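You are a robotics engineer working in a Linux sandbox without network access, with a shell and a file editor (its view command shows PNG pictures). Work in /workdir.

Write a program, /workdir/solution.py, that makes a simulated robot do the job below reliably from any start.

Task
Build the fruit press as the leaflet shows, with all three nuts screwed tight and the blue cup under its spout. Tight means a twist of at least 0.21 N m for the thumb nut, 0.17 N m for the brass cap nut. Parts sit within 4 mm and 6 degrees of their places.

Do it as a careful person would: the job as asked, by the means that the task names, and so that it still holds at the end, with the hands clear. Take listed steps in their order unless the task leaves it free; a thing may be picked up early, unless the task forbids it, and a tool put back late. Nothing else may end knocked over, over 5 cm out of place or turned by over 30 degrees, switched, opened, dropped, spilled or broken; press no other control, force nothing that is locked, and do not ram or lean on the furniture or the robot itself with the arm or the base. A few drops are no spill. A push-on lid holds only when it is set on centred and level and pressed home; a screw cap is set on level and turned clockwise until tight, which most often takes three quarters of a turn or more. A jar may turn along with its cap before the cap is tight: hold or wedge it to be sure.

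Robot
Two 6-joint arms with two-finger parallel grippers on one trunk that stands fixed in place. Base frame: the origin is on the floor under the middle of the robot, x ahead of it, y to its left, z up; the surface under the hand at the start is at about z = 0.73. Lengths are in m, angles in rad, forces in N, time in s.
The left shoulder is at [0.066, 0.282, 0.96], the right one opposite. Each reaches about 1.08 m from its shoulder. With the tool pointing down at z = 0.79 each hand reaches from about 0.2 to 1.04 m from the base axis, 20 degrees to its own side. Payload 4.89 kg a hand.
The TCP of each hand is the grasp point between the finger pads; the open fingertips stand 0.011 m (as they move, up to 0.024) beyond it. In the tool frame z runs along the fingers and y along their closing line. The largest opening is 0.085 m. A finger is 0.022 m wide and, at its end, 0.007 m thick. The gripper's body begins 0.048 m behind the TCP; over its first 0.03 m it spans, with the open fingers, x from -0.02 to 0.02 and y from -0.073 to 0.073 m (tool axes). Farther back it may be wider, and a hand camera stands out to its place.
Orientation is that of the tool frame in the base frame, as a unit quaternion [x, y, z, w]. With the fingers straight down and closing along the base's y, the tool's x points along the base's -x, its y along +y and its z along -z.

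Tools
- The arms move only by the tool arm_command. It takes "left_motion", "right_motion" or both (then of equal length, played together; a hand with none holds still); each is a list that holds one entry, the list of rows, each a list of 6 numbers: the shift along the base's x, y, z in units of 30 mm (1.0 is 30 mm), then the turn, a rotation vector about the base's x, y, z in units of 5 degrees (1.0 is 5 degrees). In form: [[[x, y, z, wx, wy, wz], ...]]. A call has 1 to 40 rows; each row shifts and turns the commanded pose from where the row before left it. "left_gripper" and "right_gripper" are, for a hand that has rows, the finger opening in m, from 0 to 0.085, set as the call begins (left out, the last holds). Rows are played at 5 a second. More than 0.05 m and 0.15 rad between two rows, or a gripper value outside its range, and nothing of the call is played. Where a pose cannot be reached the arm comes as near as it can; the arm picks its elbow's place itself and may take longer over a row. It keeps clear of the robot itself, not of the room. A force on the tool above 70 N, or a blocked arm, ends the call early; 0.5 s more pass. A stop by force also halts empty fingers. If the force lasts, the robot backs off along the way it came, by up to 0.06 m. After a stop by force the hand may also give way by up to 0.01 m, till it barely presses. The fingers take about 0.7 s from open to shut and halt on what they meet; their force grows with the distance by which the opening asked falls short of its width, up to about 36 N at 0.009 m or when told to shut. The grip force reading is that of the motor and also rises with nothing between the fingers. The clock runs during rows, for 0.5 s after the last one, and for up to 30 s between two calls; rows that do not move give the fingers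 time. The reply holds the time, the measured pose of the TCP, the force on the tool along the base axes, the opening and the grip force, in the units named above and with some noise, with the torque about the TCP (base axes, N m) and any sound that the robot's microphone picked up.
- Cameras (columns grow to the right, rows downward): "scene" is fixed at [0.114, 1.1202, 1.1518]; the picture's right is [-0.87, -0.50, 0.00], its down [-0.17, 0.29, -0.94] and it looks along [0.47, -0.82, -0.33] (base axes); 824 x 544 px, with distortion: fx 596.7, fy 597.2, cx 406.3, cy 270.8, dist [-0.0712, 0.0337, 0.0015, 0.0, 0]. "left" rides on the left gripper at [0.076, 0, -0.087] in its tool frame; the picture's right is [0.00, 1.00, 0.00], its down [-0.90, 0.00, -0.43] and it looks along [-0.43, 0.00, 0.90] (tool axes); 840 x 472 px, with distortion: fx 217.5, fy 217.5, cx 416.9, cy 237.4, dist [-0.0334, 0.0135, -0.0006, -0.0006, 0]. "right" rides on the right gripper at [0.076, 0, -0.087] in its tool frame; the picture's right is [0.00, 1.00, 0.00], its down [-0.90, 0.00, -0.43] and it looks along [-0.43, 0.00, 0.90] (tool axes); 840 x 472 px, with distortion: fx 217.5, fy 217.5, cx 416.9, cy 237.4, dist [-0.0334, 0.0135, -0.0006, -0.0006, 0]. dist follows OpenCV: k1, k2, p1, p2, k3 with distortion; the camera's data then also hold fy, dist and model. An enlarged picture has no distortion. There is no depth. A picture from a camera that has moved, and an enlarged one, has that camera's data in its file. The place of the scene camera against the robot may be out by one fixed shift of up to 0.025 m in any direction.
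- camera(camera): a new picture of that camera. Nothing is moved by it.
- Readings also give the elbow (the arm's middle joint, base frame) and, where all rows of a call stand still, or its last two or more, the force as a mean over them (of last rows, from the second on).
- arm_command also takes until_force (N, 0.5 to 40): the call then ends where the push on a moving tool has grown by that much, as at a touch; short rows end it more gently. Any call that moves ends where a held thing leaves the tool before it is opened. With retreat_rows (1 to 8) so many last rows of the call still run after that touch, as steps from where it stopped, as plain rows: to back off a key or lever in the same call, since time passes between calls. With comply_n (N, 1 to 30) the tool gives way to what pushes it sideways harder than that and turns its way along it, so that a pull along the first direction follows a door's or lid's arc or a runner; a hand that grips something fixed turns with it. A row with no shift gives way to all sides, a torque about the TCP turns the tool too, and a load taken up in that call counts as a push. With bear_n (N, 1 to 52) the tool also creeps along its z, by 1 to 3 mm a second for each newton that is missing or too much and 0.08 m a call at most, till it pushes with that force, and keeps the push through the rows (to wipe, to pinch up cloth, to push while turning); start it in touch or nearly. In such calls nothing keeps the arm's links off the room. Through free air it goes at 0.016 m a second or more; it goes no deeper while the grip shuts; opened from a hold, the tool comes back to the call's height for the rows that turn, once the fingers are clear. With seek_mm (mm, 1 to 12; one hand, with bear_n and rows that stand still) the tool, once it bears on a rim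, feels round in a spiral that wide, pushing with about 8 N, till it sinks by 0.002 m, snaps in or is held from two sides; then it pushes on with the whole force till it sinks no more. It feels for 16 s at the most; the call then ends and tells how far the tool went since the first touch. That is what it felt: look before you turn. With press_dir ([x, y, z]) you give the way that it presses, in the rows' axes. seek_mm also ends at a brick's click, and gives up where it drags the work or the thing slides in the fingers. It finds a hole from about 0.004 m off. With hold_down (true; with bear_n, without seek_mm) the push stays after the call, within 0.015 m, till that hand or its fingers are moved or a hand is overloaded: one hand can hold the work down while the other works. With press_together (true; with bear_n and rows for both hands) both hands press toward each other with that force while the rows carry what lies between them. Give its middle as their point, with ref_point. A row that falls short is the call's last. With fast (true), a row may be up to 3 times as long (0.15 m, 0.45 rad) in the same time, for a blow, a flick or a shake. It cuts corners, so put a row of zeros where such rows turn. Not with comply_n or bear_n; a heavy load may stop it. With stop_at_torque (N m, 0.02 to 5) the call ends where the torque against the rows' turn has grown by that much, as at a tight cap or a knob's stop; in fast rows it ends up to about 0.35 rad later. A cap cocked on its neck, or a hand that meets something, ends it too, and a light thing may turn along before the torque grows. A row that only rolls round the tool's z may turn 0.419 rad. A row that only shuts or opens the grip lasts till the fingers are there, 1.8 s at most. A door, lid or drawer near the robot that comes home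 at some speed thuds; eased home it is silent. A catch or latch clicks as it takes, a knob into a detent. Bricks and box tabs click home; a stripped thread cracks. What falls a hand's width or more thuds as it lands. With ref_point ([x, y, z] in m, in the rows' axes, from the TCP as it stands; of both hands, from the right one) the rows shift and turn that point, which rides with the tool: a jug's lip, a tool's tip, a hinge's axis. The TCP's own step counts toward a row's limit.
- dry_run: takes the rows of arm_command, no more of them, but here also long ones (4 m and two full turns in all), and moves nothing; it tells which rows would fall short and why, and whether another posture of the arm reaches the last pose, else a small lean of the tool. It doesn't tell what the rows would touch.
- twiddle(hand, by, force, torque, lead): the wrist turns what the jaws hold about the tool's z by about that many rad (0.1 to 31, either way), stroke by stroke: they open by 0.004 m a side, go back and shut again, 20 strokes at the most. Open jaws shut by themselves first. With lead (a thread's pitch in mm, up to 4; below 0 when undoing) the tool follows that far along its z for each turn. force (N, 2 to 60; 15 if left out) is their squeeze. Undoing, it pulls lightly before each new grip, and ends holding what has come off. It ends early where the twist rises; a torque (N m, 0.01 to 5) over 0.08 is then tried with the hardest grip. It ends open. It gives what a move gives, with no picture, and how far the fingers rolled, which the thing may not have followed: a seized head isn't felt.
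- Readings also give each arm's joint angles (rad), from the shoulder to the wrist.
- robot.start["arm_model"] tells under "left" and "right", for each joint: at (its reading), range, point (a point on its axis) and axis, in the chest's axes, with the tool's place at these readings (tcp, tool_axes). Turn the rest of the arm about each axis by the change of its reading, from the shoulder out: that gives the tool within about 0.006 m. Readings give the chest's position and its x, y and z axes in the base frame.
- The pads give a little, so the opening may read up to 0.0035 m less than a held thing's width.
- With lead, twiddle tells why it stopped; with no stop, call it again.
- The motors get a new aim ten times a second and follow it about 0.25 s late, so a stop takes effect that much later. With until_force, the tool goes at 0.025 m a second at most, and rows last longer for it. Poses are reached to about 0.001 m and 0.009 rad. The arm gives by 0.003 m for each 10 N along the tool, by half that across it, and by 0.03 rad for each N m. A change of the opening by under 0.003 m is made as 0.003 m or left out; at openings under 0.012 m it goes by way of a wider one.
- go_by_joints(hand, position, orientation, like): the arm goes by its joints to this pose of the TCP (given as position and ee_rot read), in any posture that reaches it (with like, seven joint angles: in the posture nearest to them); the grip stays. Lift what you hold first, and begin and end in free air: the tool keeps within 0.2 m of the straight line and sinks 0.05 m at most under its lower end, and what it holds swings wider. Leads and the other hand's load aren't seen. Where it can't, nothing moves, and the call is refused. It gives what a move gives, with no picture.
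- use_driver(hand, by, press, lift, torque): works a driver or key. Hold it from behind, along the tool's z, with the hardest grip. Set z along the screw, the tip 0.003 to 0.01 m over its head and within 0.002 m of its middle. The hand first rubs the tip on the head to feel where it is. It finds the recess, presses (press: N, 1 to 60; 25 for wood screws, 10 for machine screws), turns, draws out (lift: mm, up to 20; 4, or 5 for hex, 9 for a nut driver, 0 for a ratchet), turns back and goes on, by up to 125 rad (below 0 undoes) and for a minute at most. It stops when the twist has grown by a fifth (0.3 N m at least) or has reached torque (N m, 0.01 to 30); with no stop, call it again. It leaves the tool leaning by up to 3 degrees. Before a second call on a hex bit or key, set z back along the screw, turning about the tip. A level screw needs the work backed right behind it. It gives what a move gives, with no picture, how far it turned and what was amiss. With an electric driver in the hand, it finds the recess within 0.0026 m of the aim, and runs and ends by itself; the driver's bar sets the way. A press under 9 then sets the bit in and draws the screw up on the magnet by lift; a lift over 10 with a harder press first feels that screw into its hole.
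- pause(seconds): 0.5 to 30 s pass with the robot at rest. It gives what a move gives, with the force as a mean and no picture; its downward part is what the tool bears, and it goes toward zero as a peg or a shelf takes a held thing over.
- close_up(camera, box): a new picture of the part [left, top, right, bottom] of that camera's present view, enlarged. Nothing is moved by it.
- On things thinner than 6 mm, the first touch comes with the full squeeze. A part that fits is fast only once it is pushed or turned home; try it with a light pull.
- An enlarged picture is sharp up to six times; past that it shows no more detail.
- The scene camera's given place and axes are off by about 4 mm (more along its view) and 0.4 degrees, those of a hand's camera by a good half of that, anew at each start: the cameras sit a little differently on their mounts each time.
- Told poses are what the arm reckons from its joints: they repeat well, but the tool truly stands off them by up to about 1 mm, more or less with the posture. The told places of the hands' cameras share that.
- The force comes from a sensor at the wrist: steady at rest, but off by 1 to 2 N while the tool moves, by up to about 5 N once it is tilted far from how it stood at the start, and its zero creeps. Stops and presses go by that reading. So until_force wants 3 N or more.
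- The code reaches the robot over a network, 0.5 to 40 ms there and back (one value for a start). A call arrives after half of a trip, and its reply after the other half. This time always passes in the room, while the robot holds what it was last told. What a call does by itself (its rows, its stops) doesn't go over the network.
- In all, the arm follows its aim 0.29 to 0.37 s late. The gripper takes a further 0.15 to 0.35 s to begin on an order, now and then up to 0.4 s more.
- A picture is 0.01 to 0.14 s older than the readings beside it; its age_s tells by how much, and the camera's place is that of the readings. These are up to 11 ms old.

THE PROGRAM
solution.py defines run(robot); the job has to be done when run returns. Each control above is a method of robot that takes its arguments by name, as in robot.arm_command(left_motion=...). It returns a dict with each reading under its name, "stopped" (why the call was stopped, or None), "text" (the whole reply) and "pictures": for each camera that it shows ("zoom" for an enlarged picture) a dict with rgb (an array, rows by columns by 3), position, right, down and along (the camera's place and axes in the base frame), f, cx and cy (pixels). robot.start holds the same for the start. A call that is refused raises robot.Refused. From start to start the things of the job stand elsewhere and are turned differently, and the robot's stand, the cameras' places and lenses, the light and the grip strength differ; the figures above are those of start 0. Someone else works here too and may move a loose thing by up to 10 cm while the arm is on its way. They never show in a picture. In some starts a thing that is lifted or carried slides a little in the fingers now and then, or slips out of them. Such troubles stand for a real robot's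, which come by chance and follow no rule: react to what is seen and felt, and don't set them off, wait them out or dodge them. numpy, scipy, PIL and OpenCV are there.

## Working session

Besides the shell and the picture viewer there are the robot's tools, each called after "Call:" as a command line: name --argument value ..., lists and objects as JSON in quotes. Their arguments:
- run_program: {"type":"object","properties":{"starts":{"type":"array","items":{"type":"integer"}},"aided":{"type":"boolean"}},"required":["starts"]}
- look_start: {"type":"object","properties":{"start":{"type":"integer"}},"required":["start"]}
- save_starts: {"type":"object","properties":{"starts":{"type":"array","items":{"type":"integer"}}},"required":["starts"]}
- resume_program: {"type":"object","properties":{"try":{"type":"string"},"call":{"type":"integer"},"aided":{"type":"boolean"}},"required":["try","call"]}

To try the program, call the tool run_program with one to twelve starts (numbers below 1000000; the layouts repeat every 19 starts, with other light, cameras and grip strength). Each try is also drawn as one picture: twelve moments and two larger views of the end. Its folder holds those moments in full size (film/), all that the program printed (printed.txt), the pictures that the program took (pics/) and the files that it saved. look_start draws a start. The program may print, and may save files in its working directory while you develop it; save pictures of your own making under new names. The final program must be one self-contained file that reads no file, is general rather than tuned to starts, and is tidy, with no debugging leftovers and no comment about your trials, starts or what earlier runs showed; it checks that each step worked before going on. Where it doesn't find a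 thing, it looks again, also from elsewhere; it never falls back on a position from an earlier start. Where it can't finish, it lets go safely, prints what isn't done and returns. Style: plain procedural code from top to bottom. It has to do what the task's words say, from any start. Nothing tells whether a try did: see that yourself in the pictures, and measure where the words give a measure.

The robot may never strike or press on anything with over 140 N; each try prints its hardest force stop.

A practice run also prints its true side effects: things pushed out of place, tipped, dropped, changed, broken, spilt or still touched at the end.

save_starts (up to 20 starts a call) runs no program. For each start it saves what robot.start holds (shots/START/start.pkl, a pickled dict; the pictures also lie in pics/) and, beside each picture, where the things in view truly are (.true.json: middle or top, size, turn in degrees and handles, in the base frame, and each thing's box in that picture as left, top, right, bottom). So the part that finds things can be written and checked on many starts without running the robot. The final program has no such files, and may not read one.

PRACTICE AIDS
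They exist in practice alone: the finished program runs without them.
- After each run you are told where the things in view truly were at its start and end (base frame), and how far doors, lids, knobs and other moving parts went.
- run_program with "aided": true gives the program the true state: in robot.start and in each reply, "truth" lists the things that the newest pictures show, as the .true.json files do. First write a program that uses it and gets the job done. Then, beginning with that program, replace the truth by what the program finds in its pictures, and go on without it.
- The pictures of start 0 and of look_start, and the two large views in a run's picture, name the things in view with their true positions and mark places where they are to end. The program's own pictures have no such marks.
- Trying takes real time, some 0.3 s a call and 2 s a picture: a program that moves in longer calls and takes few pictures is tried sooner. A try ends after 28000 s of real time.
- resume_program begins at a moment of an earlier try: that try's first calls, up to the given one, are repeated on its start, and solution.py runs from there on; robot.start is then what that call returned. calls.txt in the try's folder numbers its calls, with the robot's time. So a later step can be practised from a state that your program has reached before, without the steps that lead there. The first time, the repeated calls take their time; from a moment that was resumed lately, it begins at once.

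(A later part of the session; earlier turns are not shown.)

```bash
cd /workdir; cat src/20_parts.py src/30_vision.py
```

```text
# ---------------------------------------------------------------- the parts

POST_X, POST_TOP, STUD_TOP, PLATE_TOP, UNDERSIDE = 106, 200, 232, 70, 59.6
PAN_FLOOR, SLOT_FLOOR, SLOT_RADIUS, FLOOR_TOP, HOOP_SEAT = 4, 5, 48.6, 21, 77
CUP_OUT = 125
RACK = [(x, y) for y in (-35, 35) for x in range(-112, 113, 56)]
TRAY_TOP = 0.005
STAVE = np.vstack([block(-12, 12, -4.5, 4.5, 2.2, 85.8), block(-10.9, 10.9, -3.4, 3.4, 0, 88)])


def arc(count, start=0, end=360):
    return np.linspace(start, end, count + 1)


def ring_wall(angles):
    return wall([(78.8, PLATE_TOP), (86.2, PLATE_TOP), (86.2, 80), (81.2, 80), (78.8, 77)], angles)


def stand_shape():
    solids = [np.vstack([rod(29.3, UNDERSIDE, PLATE_TOP - 0.7, x, y, 24)
                         for x in (-98.3, 98.3) for y in (-60.3, 60.3)])]
    solids += ring_wall(arc(28, -79.2, 259.2))
    for x in (-POST_X, POST_X):
        solids += [rod(12, PLATE_TOP, 77.7, x), rod(8, 77.7, POST_TOP, x), rod(3.9, POST_TOP, 226.5, x, sides=16),
                   lathe([(3.2, 226.5), (3.2, STUD_TOP - 1), (2.2, STUD_TOP)], x, sides=16)]
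    return shape(solids, 5, [rod(13, 0, UNDERSIDE - 2, x, y, 12) for x in (-100.5, 100.5) for y in (-65.5, 65.5)])


def tray_shape():
    section = np.array([(r, 0, z) for r in (12, 15) for z in (0, 9)], float)
    bends = ((145, 161, 0), (-145, 161, 0), (-145, -161, 0), (145, -161, 0))
    sections = [turned(section, 90 * k + a) + bend for k, bend in enumerate(bends) for a in (0, 45, 90)]
    return shape([np.vstack(pair) for pair in zip(sections, np.roll(sections, 1, 0))], 6,
                 [block(-155, 155, -171, 171, 0, 1000 * TRAY_TOP)])


def pan_shape():
    solids = wall([(72.8, 0), (77.8, 0), (77.8, 22.3), (75.2, 22.3), (72.8, 19.2)], arc(28, -80.1, 260.1))
    solids += [block(x - 1.35, x + 1.35, -119.6, -73.2, 0, 16) for x in (-10.95, 10.95)]
    section = ((60.6, PAN_FLOOR), (66, PAN_FLOOR), (66, 12.3), (63, 12.3), (60.6, 8))
    lug = [(x, y, z) for x in (-12, 12) for y, z in section]
    solids += [turned(lug, 72 * k) for k in range(5)]
    return shape(solids, 4, [rod(72.5, 0, PAN_FLOOR), block(-9.6, 9.6, -119.6, -70, 0, PAN_FLOOR)])


def floor_shape():
    k = 1 / np.cos(np.pi / 10)
    solids = wall([(54.5 * k, 0), (59.8 * k, 0), (59.8 * k, 21), (56.5 * k, 21), (54.5 * k, 18)], arc(10))
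    solids.append(lathe([(43.7 * k, 0), (43.7 * k, 21.5)], sides=10))
    return shape(solids, 4, [lathe([(57 * k, 0), (57 * k, SLOT_FLOOR)], sides=10)])


def bar_shape():
    solids = [block(-96, 96, -9, 9, 2, 17.6), rod(17.9, 0, 28), rod(7.2, 28, 68.5, sides=24), rod(11, 68.5, 72.5),
              lathe([(7.5, 72.5), (7.5, 86.3), (5.3, 88.2)], sides=4), rod(2.8, 88.2, 100, sides=16)]
    for x in (-POST_X, POST_X):
        solids += tube(4.6, 13.9, 0, 20.3, arc(24), x)
    return shape(solids, 3)


def wheel_shape():
    ball = lathe([(4.1, 0), (8, 4.4), (8, 11.6), (4.1, 16)], 50, sides=12)
    spoke = rod(4.4, 14, 44, sides=12)[:, ::-1] + (0, 0, 8)
    return shape(tube(8.25, 18.8, 0, 16, arc(4)) + [turned(s, 90 * k) for k in range(4) for s in (ball, spoke)], 3)


def part(model, colour, level, symmetry):
    """level: height (mm) of the outline that is searched for; symmetry: equal turns in a circle, 0 if round."""
    return dict(model, colour=colour, level=level / 1000, symmetry=symmetry)


PARTS = {
    "stand": part(stand_shape(), "red", PLATE_TOP, 2),
    "tray": part(tray_shape(), "grey", 9, 2),
    "cup": part(shape(wall([(25, 0), (28.9, 54), (25.7, 54), (22, 0)], arc(36)), 4, [rod(23, 0, 3)]), "blue", 54, 0),
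    "pan": part(pan_shape(), "grey", 19.5, 1),
    "floor": part(floor_shape(), "dark", 21, 10),
    "stave": part(shape([STAVE], 2), "wood", 88, 2),
    "rack": part(shape([STAVE + (x, y, 0) for x, y in RACK], 3,
                       [block(x - 15.5, x + 15.5, y - 8, y + 8, 0, 22) for x, y in RACK]), "wood", 88, 2),
    "hoop": part(shape(wall([(60.6, 0), (61.4, 0), (61.4, 20), (45.5, 20), (45.5, 16)], arc(48)), 4), "grey", 20, 0),
    "plunger": part(shape([rod(42.5, 0, 16), lathe([(16, 16), (16, 88), (14, 90)]), rod(11.9, 90, 91)], 4),
                    "wood", 16, 0),
    "crossbar": part(bar_shape(), "red", 19, 2),
    "thumb nut": part(shape([lathe([(14.7, 6.3), (14.7, 19), (13.1, 21)]), rod(9, 0, 6.3), rod(4, -0.1, 1)], 2),
                      "dark", 18, 0),
    "handwheel": part(wheel_shape(), "red or dark", 14, 4),
    "cap nut": part(shape([lathe([(12.2, 0), (12.2, 16.1), (8.55, 20.3)]), rod(3, -0.1, 1)], 2), "brass", 17, 0),
}
# kind: the tilts (degrees) at which a fallen part can come to lie; at the first it lies on its side
FALLS = {"cup": (86, 180), "stave": (90, 60, 30), "hoop": (180,), "plunger": (110, 180), "crossbar": (95,),
         "thumb nut": (90, 43, 180), "cap nut": (90, 131, 180)}
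RING_BACK = shape(ring_wall(arc(4, 66, 114)), 2)
RING_BACK = dict(RING_BACK, **{key: RING_BACK[key][np.abs(RING_BACK["points"][:, 0]) < 0.012]
                               for key in ("points", "tangents", "n1", "n2")})
FIXTURES = {"holder": shape([block(-15.5, 15.5, -8, 8, 0, 22)], 4),
            "leaflet": shape([], 1, [block(0.37 * z, 200, -240, 240, 0, z + 15) for z in range(0, 280, 15)])}


def kind_of(name):
    return name.rstrip(" 0123456789")


def model_of(name):
    return FIXTURES.get(kind_of(name)) or PARTS[kind_of(name)]


def corners_of(name, T):
    return apply(T, model_of(name)["corners"])


def resting(name, tilt):
    """The part's poses on a level top at this tilt (degrees), each in a level frame under its middle."""
    rests = []
    for spin in (0, 90) if kind_of(name) == "stave" and tilt else (0,):
        T = twist((0, 0, 0, np.radians(tilt), 0, 0)) @ at(degrees=spin)
        low, high = (limit(corners_of(name, T), axis=0) for limit in (np.min, np.max))
        rests.append(frame(-np.r_[(low + high)[:2] / 2, low[2]]) @ T)
    return rests


def rests_of(name):
    return [np.eye(4)] + [T for tilt in FALLS.get(kind_of(name), ()) for T in resting(name, tilt)]


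def scenery(*without):
    return [(model_of(name), T) for name, T in WORLD.items() if name not in without]


def fingertip(width):
    """How far the fingertips stand beyond the TCP at this opening."""
    return np.sqrt(0.05715 ** 2 - (width / 2 - 0.0052) ** 2) - 0.0330


@lru_cache(None)
def hand_shape(width_mm):
    """The gripper with its camera, in the tool frame."""
    half, tip = width_mm / 2, fingertip(width_mm / 1000) * 1000
    elbow = 64 + half * 0.28
    finger = [block(-11, 11, half, half + 7, tip - 38, tip), block(-8.5, 8.5, half + 6, half + 13, tip - 42, tip - 6),
              np.vstack([block(-19, 19, half, half + 29, tip - 52, tip - 41), block(-19, 19, 5, elbow, -98, tip - 85)])]
    body = np.vstack([block(-19, 19, -18, 18, -60, -48), block(-19, 19, -42, 42, -105, -78)])
    return shape([], 1, finger + [f * (1, -1, 1) for f in finger] + [body, rod(39, -200, -97, sides=12),
                                                                   block(-54, -30, -25, 25, -128, -81)])


CAMERA_BODY = shape([], 1, [block(59, 100, -25, 25, -118, -78)])


# ---------------------------------------------------------------- fitting shapes to pictures

NUDGES = [twist(1e-5 * axis) for axis in np.eye(6)]
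FAR, NEAR = (0.008, 0.005, 0.003, 0.0015, 0.0008, 0.0005), (0.003, 0.0015, 0.0008, 0.0005)


def camera_of(view):
    return view["told"] @ MOUNT[view["hand"]]


def pixels(view, camera, points):
    q = (points - camera[:3, 3]) @ camera[:3, :3]
    depth = np.maximum(q[..., 2], 1e-3)
    x, y = q[..., 0] / depth, q[..., 1] / depth
    if "dist" in view:
        k1, k2, p1, p2 = view["dist"][:4]
        r2 = np.minimum(x * x + y * y, 6.0)
        gain = 1 + k1 * r2 + k2 * r2 * r2
        x, y = x * gain + 2 * p1 * x * y + p2 * (r2 + 2 * x * x), y * gain + p1 * (r2 + 2 * y * y) + 2 * p2 * x * y
    return np.stack([view["cx"] + view["f"] * x, view["cy"] + view.get("fy", view["f"]) * y], -1)


def outer_edges(model, eye):
    """Which of the model's edge points are on an outline or a crease for an eye at this place in its frame."""
    rays = (eye - model["points"]) / norm(eye - model["points"], axis=1)[:, None]
    f1, f2, along = ((rays * model[key]).sum(1) for key in ("n1", "n2", "tangents"))
    crease = (model["n1"] * model["n2"]).sum(1) < 0.85
    drawn = ((f1 * f2 < 0) | ((f1 > 0) & (f2 > 0) & crease)) & (np.abs(along) < 0.95)
    drawn[drawn] = ~hidden((model["points"] + 1e-4 * (model["n1"] + model["n2"]))[drawn], eye, model)
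    return drawn


def visible_edges(view, model, T, others):
    """Indices of the model's edge points that this view should show."""
    camera, points = camera_of(view), apply(T, model["points"] + 1e-4 * (model["n1"] + model["n2"]))
    foot = np.clip(points[:, 2].min(), STATE["table"], STATE["table"] + TRAY_TOP)
    drawn = outer_edges(model, apply(inv(T), camera[:3, 3])) & (points[:, 2] > foot + 0.003)
    uv = pixels(view, camera, points)
    rows, columns = view["rgb"].shape[:2]
    index = np.flatnonzero(drawn & (uv > 5).all(1) & (uv < (columns - 6, rows - 6)).all(1))
    index = index[view["fresh"][uv[index, 1].astype(int), uv[index, 0].astype(int)] > 0]
    for other, W in list(others) + view["fingers"]:
        local = apply(inv(W), np.vstack([points[index], camera[:3, 3]]))
        index = index[~hidden(local[:-1], local[-1], other)]
    return index


def without_known(view, things):
    """The view with the edges that these things account for masked out."""
    camera, fresh = camera_of(view), view["fresh"].copy()
    for k, (model, T) in enumerate(things):
        index = visible_edges(view, model, T, things[:k] + things[k + 1:])
        for point, along in zip(apply(T, model["points"][index]), 0.003 * model["tangents"][index] @ T[:3, :3].T):
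            a, b = pixels(view, camera, np.array([point - along, point + along])).round().astype(int).tolist()
            cv2.line(fresh, a, b, 0, 2 + int(0.002 * view["f"] / ((point - camera[:3, 3]) @ camera[:3, 2])))
    return dict(view, fresh=fresh, fields={})


def edge_candidates(view, uv, normals, step):
    """The strongest colour edges along each normal: their offsets in pixels and their weights."""
    blur = round(max(0.8, 0.6 * step) * 2) / 2
    if blur not in view["blurred"]:
        view["blurred"][blur] = cv2.GaussianBlur(view["rgb"].astype(np.float32), (0, 0), blur)
    offsets = np.arange(-15, 16) * step
    profile = 0
    for side in (-2.0, 0.0, 2.0):
        line = uv[:, None] + offsets[None, :, None] * normals[:, None] + side * (normals[:, ::-1] * (1, -1))[:, None]
        profile = profile + cv2.remap(view["blurred"][blur], line.astype(np.float32), None, cv2.INTER_LINEAR,
                                      borderMode=cv2.BORDER_REPLICATE) / 3
    change = profile[:, 2:] - profile[:, :-2]
    slope = norm(change - 0.5 * change.mean(2, keepdims=True), axis=2) / (profile[:, 1:-1].mean(2) + 60)
    before, here, after = slope[:, :-2], slope[:, 1:-1], slope[:, 2:]
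    peaks = np.where((here > before) & (here >= after), here, 0)
    exact = offsets[2:-2] + step * 0.5 * (after - before) / np.maximum(2 * here - before - after, 1e-9)
    best = np.argsort(-peaks, axis=1)[:, :4]
    strength = np.take_along_axis(peaks, best, 1)
    weights = strength ** 3 / (strength ** 3 + 0.03 ** 3) * np.sqrt(strength / (strength[:, :1] + 1e-9))
    return np.where(strength > 0, np.take_along_axis(exact, best, 1), 0), weights


def measure_edges(view, points, tangents, reach):
    """Looks for edges within reach (m) across these world points."""
    camera = camera_of(view)
    uv = pixels(view, camera, points)
    along = pixels(view, camera, points + 1e-4 * tangents) - uv
    normals = along[:, ::-1] * (1, -1) / (norm(along, axis=1)[:, None] + 1e-12)
    scale = view["f"] / np.median((points - camera[:3, 3]) @ camera[:3, 2])
    step = max(0.6, reach * scale / 12)
    return (uv, normals, step, scale) + edge_candidates(view, uv, normals, step)


def solve_edges(jacobian, offsets, weights, widths, prior, x):
    """The step that lays the most points on edges, each point choosing softly among its candidates."""
    dx = np.zeros(len(x))
    for shrink in (1.0, 1.0, 0.7, 0.7, 0.5, 0.5, 0.35, 0.35):
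        width = np.maximum(widths * shrink, 0.9)[:, None]
        w = weights * np.exp(-0.5 * ((offsets - (jacobian @ dx)[:, None]) / width) ** 2)
        w = w / (w.sum(1, keepdims=True) + 0.25) / width ** 2
        H = (jacobian * w.sum(1)[:, None]).T @ jacobian + np.diag(prior ** -2.0)
        dx = np.linalg.solve(H, jacobian.T @ (w * offsets).sum(1) - x / prior ** 2)
    return dx


def fit_all(views, things, slack, reaches, others=(), mount=None, pivot=np.eye(4)):
    """Adjusts the poses of things, a list of (model, pose), and with mount that hand's camera too.

    slack gives how far a pose may move along and about the axes of pivot, a frame in the thing's own.
    Returns the poses and their scores."""
    count = 6 * len(things)
    prior = np.maximum(np.r_[np.tile(slack, len(things)), [0.002] * 3 + [0.004] * 3], 1e-7)
    x = np.zeros(count + 6)
    first_mount = MOUNT[mount] if mount else None
    poses = [T for _, T in things]
    for reach in reaches:
        blocks = []
        for view in views:
            camera = camera_of(view)
            for k, (model, _) in enumerate(things):
                T = poses[k]
                rest = [(m, W) for j, ((m, _), W) in enumerate(zip(things, poses)) if j != k]
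                index = visible_edges(view, model, T, list(others) + rest)
                if len(index) < 6:
                    continue
                P = model["points"][index]
                uv, normals, step, _, offsets, weights = measure_edges(
                    view, apply(T, P), model["tangents"][index] @ T[:3, :3].T, reach)
                J = np.zeros((len(P), len(x)))
                for i, nudge in enumerate(NUDGES):
                    if slack[i]:
                        moved = apply(T @ pivot @ nudge @ inv(pivot), P)
                        J[:, 6 * k + i] = ((pixels(view, camera, moved) - uv) * normals).sum(1) / 1e-5
                    if mount:
                        J[:, count + i] = ((pixels(view, camera @ nudge, apply(T, P)) - uv) * normals).sum(1) / 1e-5
                blocks.append((J, offsets, weights, np.full(len(P), 5 * step if step > 0.6 else 2.0)))
        if not blocks:
            return poses, [0.0] * len(things)
        x += solve_edges(*map(np.concatenate, zip(*blocks)), prior, x)
        poses = [T @ pivot @ twist(x[6 * k:6 * k + 6]) @ inv(pivot) for k, (_, T) in enumerate(things)]
        if mount:
            MOUNT[mount] = first_mount @ twist(x[count:])
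    placed = [(model, T) for (model, _), T in zip(things, poses)]
    return poses, [score(views, *placed[k], list(others) + placed[:k] + placed[k + 1:]) for k in range(len(placed))]


def fit(views, model, T, slack, reaches, others=(), pivot=np.eye(4)):
    slack = np.multiply(slack, [1, 1, 1, 1, 1, model["symmetry"] > 0])
    poses, scores = fit_all(views, [(model, T)], slack, reaches, others, pivot=pivot)
    return poses[0], scores[0]


def score(views, model, T, others=()):
    """The share of the model's visible edge points that lie on an edge in the pictures."""
    hits = [np.zeros(0)]
    for view in views:
        index = visible_edges(view, model, T, others)
        if len(index) >= 6:
            _, _, _, scale, offsets, weights = measure_edges(
                view, apply(T, model["points"][index]), model["tangents"][index] @ T[:3, :3].T, 0)
            hits.append((weights * np.exp(-0.5 * (offsets / max(1.0, 0.0003 * scale)) ** 2)).max(1))
    hits = np.concatenate(hits)
    return hits.sum() / (len(hits) + 5)
```

```bash
cd /workdir; cat src/35_search.py src/40_room.py src/45_motion.py
```

```text
# ---------------------------------------------------------------- searching pictures for parts

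def coloured(rgb, colour):
    """How well each pixel has this colour, from 0 to 1."""
    r, g, b = np.moveaxis(np.log(rgb + 6.0), -1, 0)
    warm, yellow = r - g, g - b

    def above(value, limit, softness):
        return np.clip((value - limit) / softness + 0.5, 0, 1)

    grey = above(0.27, np.abs(warm), 0.1) * above(0.3, np.abs(yellow), 0.1)
    dark = grey * above(np.log(0.6 * np.percentile(rgb.max(-1), 90) + 6), np.maximum(r, b), 0.25)
    red = above(warm, 0.62, 0.15)
    return {"red": red, "dark": dark, "red or dark": np.maximum(red, dark), "grey": grey * (1 - 0.7 * dark),
            "blue": above(b - r, 0.45, 0.2), "brass": above(yellow - warm, 0.36, 0.16),
            "wood": above(r - b, 0.35, 0.15) * (1 - red)}[colour]


def top_view(view, middle, z, radius, cell):
    """The picture and its mask as they would lie on the level z; rows run along y and columns along x."""
    steps = np.arange(-int(radius / cell), int(radius / cell) + 1) * cell
    x, y = np.meshgrid(middle[0] + steps, middle[1] + steps)
    uv = pixels(view, camera_of(view), np.stack([x, y, x * 0 + z], -1)).astype(np.float32)
    rgb = cv2.remap(cv2.GaussianBlur(view["rgb"].astype(np.float32), (0, 0), 0.7), uv, None, cv2.INTER_LINEAR,
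                    borderMode=cv2.BORDER_REPLICATE)
    return rgb * BALANCE[view["hand"]], x, y, cv2.remap(view["fresh"], uv, None, cv2.INTER_NEAREST)


def edge_field(rgb):
    """Edge directions as doubled angles, with a strength that saturates."""
    smooth = cv2.GaussianBlur(rgb, (0, 0), 0.8)
    gx, gy = (cv2.Sobel(smooth, -1, dx, 1 - dx) / (8 * smooth.mean(2, keepdims=True) + 480) for dx in (1, 0))
    c, s = (gx * gx - gy * gy).sum(2), 2 * (gx * gy).sum(2)
    strength = np.hypot(c, s) + 0.025 ** 2
    return c / strength, s / strength


def outline_template(model, T, cell):
    """The outline and the filled area of a part from above, as correlation kernels.

    Of an upright part only the outline at its level counts; of a fallen one every direction counts alike."""
    P, t = apply(T, model["points"]), model["tangents"] @ T[:3, :3].T
    solids = [apply(T, corners) for corners in model["solids"]]
    if tilt_of(T) < 0.01:
        upward = (model["n1"] + model["n2"])[:, 2] > -0.01
        keep = (np.abs(P[:, 2] - model["level"]) < 0.0045) & (np.abs(t[:, 2]) < 0.3) & upward
        solids = [Q for Q in solids if abs(Q[:, 2].max() - model["level"]) < 0.0045]
    else:
        keep = outer_edges(model, apply(inv(T), (0, 0, 10))) & (np.abs(t[:, 2]) < 0.7)
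    half = int(np.abs(np.vstack(solids + [P[keep]])[:, :2]).max() / cell) + 3
    column, row = (np.round(P[keep, :2] / cell).astype(int) + half).T
    angle = 2 * np.arctan2(t[keep, 0], -t[keep, 1])
    weights = 1 / np.exp(3 * (tilt_of(T) >= 0.01) * np.cos(angle - angle[:, None])).sum(1)
    kernels = np.zeros((3, 2 * half + 1, 2 * half + 1), np.float32)
    np.add.at(kernels[0], (row, column), np.cos(angle) * weights / weights.sum())
    np.add.at(kernels[1], (row, column), np.sin(angle) * weights / weights.sum())
    for Q in solids:
        cv2.fillConvexPoly(kernels[2], cv2.convexHull(np.round(Q[:, :2] / cell).astype(np.int32) + half), 1)
    kernels[2] /= kernels[2].sum()
    return kernels


def search(view, model, middle, radius, foot, count, rest=np.eye(4)):
    """The likeliest poses, with their values, of a part that rests on the height foot within radius of middle."""
    corners = apply(rest, model["corners"])
    level = model["level"] if tilt_of(rest) < 0.01 else 0.6 * corners[:, 2].max()
    symmetry = model["symmetry"] if abs(rest[2, 2]) > 0.99 else 1
    size = norm(corners[:, :2], axis=1).max()
    cell = 0.001 if size < 0.03 else 0.0015 if size < 0.07 else 0.002
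    rgb, x, y, fresh = top_view(view, middle, foot + level, radius + size, cell)
    fields = [f * fresh for f in edge_field(rgb) + (coloured(rgb, model["colour"]).astype(np.float32),)]
    steps = int(2 * np.pi / symmetry * size / cell / 2.5) + 1 if symmetry else 1
    best, best_yaw = np.full(x.shape, -1.0), np.zeros(x.shape)
    for yaw in np.arange(steps) * 2 * np.pi / max(symmetry, 1) / steps:
        c, s, fill = (cv2.filter2D(f, -1, k, borderType=cv2.BORDER_CONSTANT)
                      for f, k in zip(fields, outline_template(model, frame(yaw=yaw) @ rest, cell)))
        value = (c + s + 0.2) * np.clip(fill / 0.7, 0, 1)
        best_yaw[value > best] = yaw
        best = np.maximum(best, value)
    best[np.hypot(x - middle[0], y - middle[1]) > radius] = -1
    found = []
    while len(found) < count and best.max() > 0.3:
        peak = np.unravel_index(best.argmax(), best.shape)
        found.append((frame((x[peak], y[peak], foot), best_yaw[peak]) @ rest, best[peak]))
        best[np.hypot(x - x[peak], y - y[peak]) < max(0.012, size / 4)] = -1
    return found


def likeliest(views, model, T, moves, others, cell=0.001):
    """The pose T @ move whose edges lie best on those in the pictures, blurred to this cell size."""
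    poses = T @ np.array(moves)
    turn = poses[:, :3, :3].transpose(0, 2, 1)
    value = np.zeros(len(poses))
    for view in views:
        camera = camera_of(view)
        index = visible_edges(view, model, T, others)
        index = index[::len(index) // 300 + 1]
        if len(index) >= 6:
            points = model["points"][index] @ turn + poses[:, None, :3, 3]
            uv = pixels(view, camera, points)
            along = pixels(view, camera, points + 1e-4 * model["tangents"][index] @ turn) - uv
            angle = 2 * np.arctan2(along[..., 0], -along[..., 1])
            zoom = round(min(1, norm(points[0].mean(0) - camera[:3, 3]) / view["f"] / cell), 2)
            if zoom not in view["fields"]:
                rgb, fresh = (cv2.resize(np.float32(view[key]), None, fx=zoom, fy=zoom, interpolation=cv2.INTER_AREA)
                              for key in ("rgb", "fresh"))
                view["fields"][zoom] = [field * fresh for field in edge_field(rgb)]
            c, s = (cv2.remap(field, ((uv + 0.5) * zoom - 0.5).astype(np.float32), None, cv2.INTER_LINEAR)
                    for field in view["fields"][zoom])
            value += (c * np.cos(angle) + s * np.sin(angle)).sum(1)
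    return poses[value.argmax()] if value.any() else T


def jolts(model, scale, count):
    """No move, then a scatter of small ones about the part's middle."""
    middle = frame(model["points"].mean(0))
    size = norm(model["corners"] - middle[:3, 3], axis=1).max()
    spread = np.r_[[0.004] * 3, np.multiply(min(0.005 / size, 0.25), (1, 1, model["symmetry"] > 0))]
    steps = np.random.default_rng(round(100 * scale)).normal(0, scale * spread, (count, 6))
    return [np.eye(4)] + [middle @ twist(x) @ inv(middle) for x in steps]


def polish(views, model, T, others, scales):
    """The best fit, with its score, that is reached from T by jolts of these sizes."""
    middle, slack = frame(model["points"].mean(0)), (0.004, 0.004, 0.004, 0.1, 0.1, 0.1)
    for scale in scales:
        T, quality = max((fit(views, model, T @ jolt, slack, NEAR[:3], others, middle)
                          for jolt in jolts(model, scale, 8 * (scale > 0))), key=lambda result: result[1])
    return T, quality


def tumble(views, model, T, others):
    """The pose near T, however raised or tilted, that fits the views best, and its score."""
    middle = frame(model["points"].mean(0))
    ray = camera_of(views[0])[:3, 3] - (T @ middle)[:3, 3]
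    tilts = [middle @ twist((0, 0, 0, *T[:3, :3].T @ (a, b, 0))) @ inv(middle)
             for a in np.arange(-3, 4) * 0.13 for b in np.arange(-3, 4) * 0.13]
    lifts = [inv(T) @ frame(ray / norm(ray) * lift) @ T for lift in np.arange(-0.008, 0.05, 0.004)]
    scales = (2.2, 1.8, 1.4, 1, 0.7, 0.4) if np.ptp(model["corners"], axis=0).max() > 0.14 else (1, 0.7, 0.4)
    T = likeliest(views, model, T, [lift @ tilt for lift in lifts for tilt in tilts], (), 0.0025 * scales[0])
    for scale in scales:
        T = likeliest(views, model, T, jolts(model, scale, 500), others, 0.0025 * scale)
    return polish(views, model, T, others, [0])


def turns(count):
    return [frame(yaw=2 * np.pi * k / count) for k in range(count)]


def nearby(model):
    """Level moves of up to 12 mm and 16 degrees."""
    steps = np.arange(-12, 13, 2)
    angles = {0: [0], 1: range(-16, 17, 2)}.get(model["symmetry"], range(-6, 7, 2))
    return [at(x, y, 0, a) for x in steps for y in steps for a in angles]


# ---------------------------------------------------------------- room for the arms

DOWN = np.diag([-1.0, 1.0, -1.0, 1.0])
MAP_CELL, MAP_CORNER, MAP_SIZE = 0.002, np.array([0.0, -0.8]), (600, 900)
UPPER_ARM, FOREARM, LINK_RADIUS = 0.425, 0.392, 0.064
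BALL = lathe([(np.sin(a), -np.cos(a)) for a in (0.15, 0.4, 0.65, 0.9, 1.15, 1.5)], sides=17)


def cells(points):
    """Rows and columns of these points on the maps."""
    column, row = np.clip(np.round((points[:, :2] - MAP_CORNER) / MAP_CELL), 0, np.subtract(MAP_SIZE, 1)).T
    return row.astype(np.int32), column.astype(np.int32)


def disc(radius):
    return cv2.getStructuringElement(cv2.MORPH_ELLIPSE, (2 * round(radius / MAP_CELL) + 1,) * 2)


def height_map(margin, *without, ground=False):
    """The top of everything that is known, widened by margin; with ground, only of what reaches down to the table."""
    things = tuple((name, T.tobytes()) for name, T in WORLD.items() if name not in without)
    return drawn_map(things, STATE["table"], margin, ground)


@lru_cache(12)
def drawn_map(things, table, margin, ground):
    heights = np.full(MAP_SIZE[::-1], table, np.float32)
    solids = [apply(np.frombuffer(T).reshape(4, 4), solid) for name, T in things for solid in model_of(name)["solids"]]
    for corners in sorted(solids, key=lambda c: c[:, 2].max()):
        if not ground or corners[:, 2].min() < table + 0.05:
            cv2.fillConvexPoly(heights, cv2.convexHull(np.c_[cells(corners)[::-1]]), float(corners[:, 2].max()))
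    return cv2.dilate(heights, disc(margin))


@lru_cache(None)
def hand_points(width_mm):
    """Points all over the surface of the gripper and its camera, in the tool frame."""
    points = []
    for model in (hand_shape(width_mm), CAMERA_BODY):
        for corners, planes in zip(model["solids"], model["bodies"]):
            axes = [np.linspace(a, b, int((b - a) / 0.005) + 2) for a, b in zip(corners.min(0), corners.max(0))]
            grid = np.stack(np.meshgrid(*axes), -1).reshape(-1, 3)
            depth = -(grid @ planes[:, :3].T + planes[:, 3]).max(1)
            points += [corners, grid[(depth > -1e-6) & (depth < 0.003)]]
    return np.vstack(points)


def heading(hand, point):
    """The direction of the arm's plane while its wrist is over this point."""
    d = point[:2] - BASE[hand][:2]
    return np.arctan2(d[1], d[0]) + SIDE[hand] * np.arcsin(min(1, 0.134 / norm(d)))


def posture(hand, T):
    """The tool's lean (a rotation vector) and roll, both against the arm's heading."""
    M = frame(yaw=-heading(hand, T[:3, 3] - 0.242 * T[:3, 2])) @ T @ DOWN
    return turn_between(frame(yaw=yaw_of(M)), M), yaw_of(M)


def arm_points(hand, T, spare=0.003):
    """Points on the underside of wrist and forearm, or None if the pose is not within reach with this to spare."""
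    centre = T[:3, 3] - 0.242 * T[:3, 2]
    ahead, left, up = frame(yaw=heading(hand, centre))[:3, :3].T
    axis = np.cross(T[:3, 2], left)
    inner = centre - 0.1 * axis / norm(axis)
    outer = inner + 0.127 * SIDE[hand] * left
    r, h = (outer - BASE[hand]) @ ahead, (outer - BASE[hand]) @ up
    span = np.hypot(r, h)
    lean, roll = posture(hand, T)
    if not 0.16 < span < UPPER_ARM + FOREARM - spare or abs(roll) > 2.9 - norm(lean) / 2:
        return None
    if any(norm((T[:3, 3] - base)[:2]) < (0.23 if side == hand else 0.34) for side, base in BASE.items()):
        return None
    rise = np.arctan2(h, r) + np.arccos((UPPER_ARM ** 2 + span ** 2 - FOREARM ** 2) / (2 * UPPER_ARM * span))
    elbow = BASE[hand] + UPPER_ARM * (np.cos(rise) * ahead + np.sin(rise) * up)
    line = np.vstack([np.linspace(centre, inner, 8), np.linspace(inner, outer, 10)]
                     + [np.linspace(outer, elbow, 28) + out * SIDE[hand] * left for out in (-0.01, 0.02)])
    return (line[:, None] + BALL * (LINK_RADIUS + STATE["wary"])).reshape(-1, 3)


def headroom(hand, T, width, heights, load=None):
    """The least height of arm, hand and load (name, pose in the tool) over the map; -inf if out of reach."""
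    arm = arm_points(hand, T)
    if arm is None:
        return -np.inf
    points = [arm, apply(T, hand_points(round(width * 1000)))]
    if load:
        points.append(apply(T @ load[1], np.vstack([model_of(load[0])[key] for key in ("points", "corners")])))
    points = np.vstack(points)
    return (points[:, 2] - heights[cells(points)]).min()


def poses_between(hand, start, goal):
    """Poses along the straight line, with the roll kept inside the wrist's range."""
    (lean0, roll0), (lean1, roll1) = posture(hand, start), posture(hand, goal)
    wrist0, wrist1 = (T[:3, 3] - 0.242 * T[:3, 2] for T in (start, goal))
    turn = abs(roll1 - roll0 + heading(hand, wrist1) - heading(hand, wrist0)) + norm(lean1 - lean0)
    count = int(max(apart(start, goal) / 0.035, turn / 0.125)) + 1
    return [frame(start[:3, 3] + s * (goal - start)[:3, 3], heading(hand, wrist0 + s * (wrist1 - wrist0)))
            @ twist(np.r_[0, 0, 0, lean0 + s * (lean1 - lean0)]) @ frame(yaw=roll0 + s * (roll1 - roll0)) @ DOWN
            for s in np.linspace(0, 1, count + 1)]


def route(hand, start, goal, width, load=None, margins=(0.024, 0.018, 0.012)):
    """Poses that rise from start, pass over everything and end straight above goal; None if there are none."""
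    line = poses_between(hand, start, goal)
    for margin in margins:
        heights = height_map(margin)
        lifts = np.zeros(len(line))
        for _ in range(2):
            lifts += [np.clip(1.5 * margin - 0.011 - headroom(hand, shifted(T, dz=dz), width, heights, load), 0, 1)
                      for T, dz in zip(line, lifts)]
        least = lifts + [T[2, 3] for T in line]
        z = np.minimum(np.maximum.accumulate(least), np.maximum.accumulate(least[::-1])[::-1])
        z = np.maximum(z, np.maximum(np.r_[z[1:], 0], np.r_[0, z[:-1]]))
        choices = [[shifted(T, dz=height - T[2, 3]) for height in np.linspace(high, low, 6)]
                   for T, high, low in zip(line, z, least)]
        poses = [next((T for T in choice if arm_points(hand, T) is not None), None) for choice in choices]
        if all(T is not None for T in poses):
            return poses
    return None


# ---------------------------------------------------------------- moving and looking

STILL = [0.0] * 6


def call(control, **arguments):
    reply = getattr(STATE["robot"], control)(**arguments)
    READINGS.update(reply)
    return reply


def tool(hand):
    T = frame(READINGS[hand + "_position"])
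    T[:3, :3] = Rotation.from_quat(READINGS[hand + "_ee_rot"]).as_matrix()
    return T


def opening(hand):
    return float(np.clip(READINGS[hand + "_width"], 0, OPEN))


def squeezed(name):
    """The opening that is asked for to hold this part; the thin cup gets less than the full squeeze."""
    return 0.052 if name == "cup" else 0.0


def pointing_down(hand, position, roll=0.0):
    return frame(position, heading(hand, np.array(position)) + roll) @ DOWN


def rows_between(start, goal, pace):
    shift, turn = (goal - start)[:3, 3], turn_between(start, goal)
    count = int(max(norm(shift) / pace, norm(turn) / 0.145)) + 1
    return [[float(v) for v in np.r_[shift / 0.03, turn / np.radians(5)] / count]] * count


def play(hand, rows, width=None, **options):
    """Plays the rows, keeps track of the commanded pose, and returns the reason if they were stopped."""
    if width is not None:
        options[hand + "_gripper"] = float(width)
    for k in range(0, len(rows), 40):
        stopped = call("arm_command", **{hand + "_motion": [rows[k:k + 40]]}, **options)["stopped"]
        steps = np.array(rows[k:k + 40]) * np.repeat([0.03, np.radians(5)], 3)
        if stopped:
            way = steps[:, :3].sum(0)
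            steps *= (tool(hand) - AIM[hand])[:3, 3] @ way / max(way @ way, 1e-9)
        for step in steps:
            AIM[hand] = frame(AIM[hand][:3, 3]) @ twist(step) @ frame(-AIM[hand][:3, 3]) @ AIM[hand]
        free = norm(READINGS[hand + "_wrist_force"]) < 6
        if norm((tool(hand) - AIM[hand])[:3, 3]) > 0.002 or norm(turn_between(tool(hand), AIM[hand])) > 0.02:
            AIM[hand] = tool(hand) if stopped or free else AIM[hand]
        elif free and not stopped and steps.any():
            AIM[hand][:3, 3] += (tool(hand) - AIM[hand])[:3, 3] / 2
        if hand in HELD and ("left the tool" in (stopped or "") or opening(hand) < squeezed(HELD[hand][0]) + 0.0008):
            name, hold = HELD.pop(hand)
            LOST[name] = (tool(hand) @ hold)[:2, 3]
            raise Setback(f"the {kind_of(name)} is not in the fingers any more")
        if "blocked" in (stopped or ""):
            STATE["wary"] = min(STATE["wary"] + 0.01, 0.02)
        if stopped:
            return stopped
    return None


def glide(hand, goal, pace=0.02, **options):
    """Goes straight to the goal, by at most pace a row."""
    return play(hand, rows_between(AIM[hand], goal, pace) + [STILL] * (1 + ("until_force" in options)), **options)


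def rise(hand, height, pace=0.02):
    return glide(hand, shifted(AIM[hand], dz=height), pace)


def set_fingers(hand, width):
    play(hand, [STILL] * 2, width)


def travel(hand, goal, width=None):
    """Goes over everything to the goal, where the fingers have this opening."""
    if width is not None and width < opening(hand) - 0.002:
        set_fingers(hand, width)
    start = AIM[hand]
    poses = route(hand, start, goal, opening(hand), HELD.get(hand))
    if poses is None:
        via = pointing_down(hand, BASE[hand] + (0.42, -0.15 * SIDE[hand], 0.2))
        legs = [route(hand, a, b, opening(hand), HELD.get(hand)) for a, b in ((start, via), (via, goal))]
        if not all(legs):
            raise Setback(f"the {hand} arm has no way there")
        poses = legs[0] + legs[1]
    rows = rows_between(start, poses[0], 0.035) + [STILL] * int(poses[0][2, 3] > start[2, 3] + 0.02)
    for a, b in zip(poses, poses[1:]):
        rows += rows_between(a, b, 0.048)
    rows += [STILL] * int(poses[-1][2, 3] > goal[2, 3] + 0.02) + rows_between(poses[-1], goal, 0.035) + [STILL] * 2
    stopped = play(hand, rows)
    if not stopped and norm((tool(hand) - goal)[:3, 3]) > 0.002:
        stopped = glide(hand, goal)
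    if stopped or norm((tool(hand) - goal)[:3, 3]) > 0.006:
        raise Setback(f"the {hand} arm was held up on its way")
    if width is not None and width > opening(hand) + 0.002:
        set_fingers(hand, width)


def park(hand):
    home = pointing_down(hand, BASE[hand] + (0.34, 0.24 * SIDE[hand], 0.18))
    if apart(tool(hand), home) > 0.02:
        travel(hand, home)


def take_turn(hand):
    """Gets the other arm out of this one's way."""
    park(HANDS[hand == "left"])


def as_view(hand, picture):
    told = frame(picture["position"])
    told[:3, :3] = Rotation.from_matrix(np.c_[picture["right"], picture["down"], picture["along"]]).as_matrix()
    fingers = [(hand_shape(round(opening(hand) * 1000)), tool(hand))]
    fresh = np.ones(picture["rgb"].shape[:2], np.uint8)
    return dict(picture, told=told, hand=hand, blurred={}, fields={}, fingers=fingers, fresh=fresh)


def look(hand, points):
    """A picture by the hand's camera, enlarged round these points."""
    size = np.array(LENS[hand]["rgb"].shape[1::-1], float)
    uv = pixels(LENS[hand], tool(hand) @ CAMERA[hand] @ MOUNT[hand], points)
    low, high = np.clip(uv.min(0) - 10, 0, size), np.clip(uv.max(0) + 10, 0, size)
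    half = size * np.clip(((high - low) / size).max(), 1 / 6, 1) / 2
    middle = np.clip((low + high) / 2, half, size - half)
    box = [int(round(v)) for v in np.r_[middle - half, middle + half]]
    return as_view(hand, call("close_up", camera=hand, box=box)["pictures"]["zoom"])


def look_at(hand, name, T):
    return look(hand, corners_of(name, T))


def around(point, radius, height=0.0):
    return point + rod(radius, 0, height, sides=12)


def look_over(hand, spot, radius, height=0.33, yaw=0.0, aside=(0, 0), foot=0.0):
    """A picture of what stands on the level foot within radius of the spot, from as nearly above it as the arm gets."""
    take_turn(hand)
    heights = height_map(0.015)
    toward_base = (BASE[hand][:2] - spot) / norm(BASE[hand][:2] - spot)
    for back in np.arange(0, 0.25, 0.04):
        for lift in (0, 0.05, 0.1, 0.15):
            eye = np.r_[spot + aside + back * toward_base, STATE["table"] + foot + height + lift]
            T = frame(eye, yaw) @ frame((0.045, 0, 0)) @ DOWN
            if headroom(hand, T, OPEN, heights, HELD.get(hand)) > 0.015:
                travel(hand, T, None if hand in HELD else OPEN)
                return look(hand, around(np.r_[spot, STATE["table"] + foot], radius, 0.06))
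    raise Setback("a place is out of the arm's sight")


def feel_down(hand, depth, force=4.0):
    """Lowers the hand gently by up to depth and tells whether it touched."""
    return bool(glide(hand, shifted(AIM[hand], dz=-depth), 0.002, until_force=force))


def begin(robot):
    for record in (STATE, READINGS, WORLD, HELD, HOME, LOST, BUILT):
        record.clear()
    STATE.update(robot=robot, table=0.73, wary=0.0)
    READINGS.update(robot.start)
    for hand in HANDS:
        AIM[hand] = tool(hand)
        BASE[hand] = np.add(robot.start["chest position"], robot.start["arm_model"][hand]["point"][0])
        LENS[hand] = as_view(hand, robot.start["pictures"][hand])
        CAMERA[hand] = inv(tool(hand)) @ LENS[hand]["told"]
        MOUNT[hand] = np.eye(4)
        colours = LENS[hand]["rgb"].reshape(-1, 3)
        white = np.median(colours[colours[:, 2] >= np.percentile(colours[:, 2], 92)], 0)
        BALANCE[hand] = (white.mean() / white).astype(np.float32)
```

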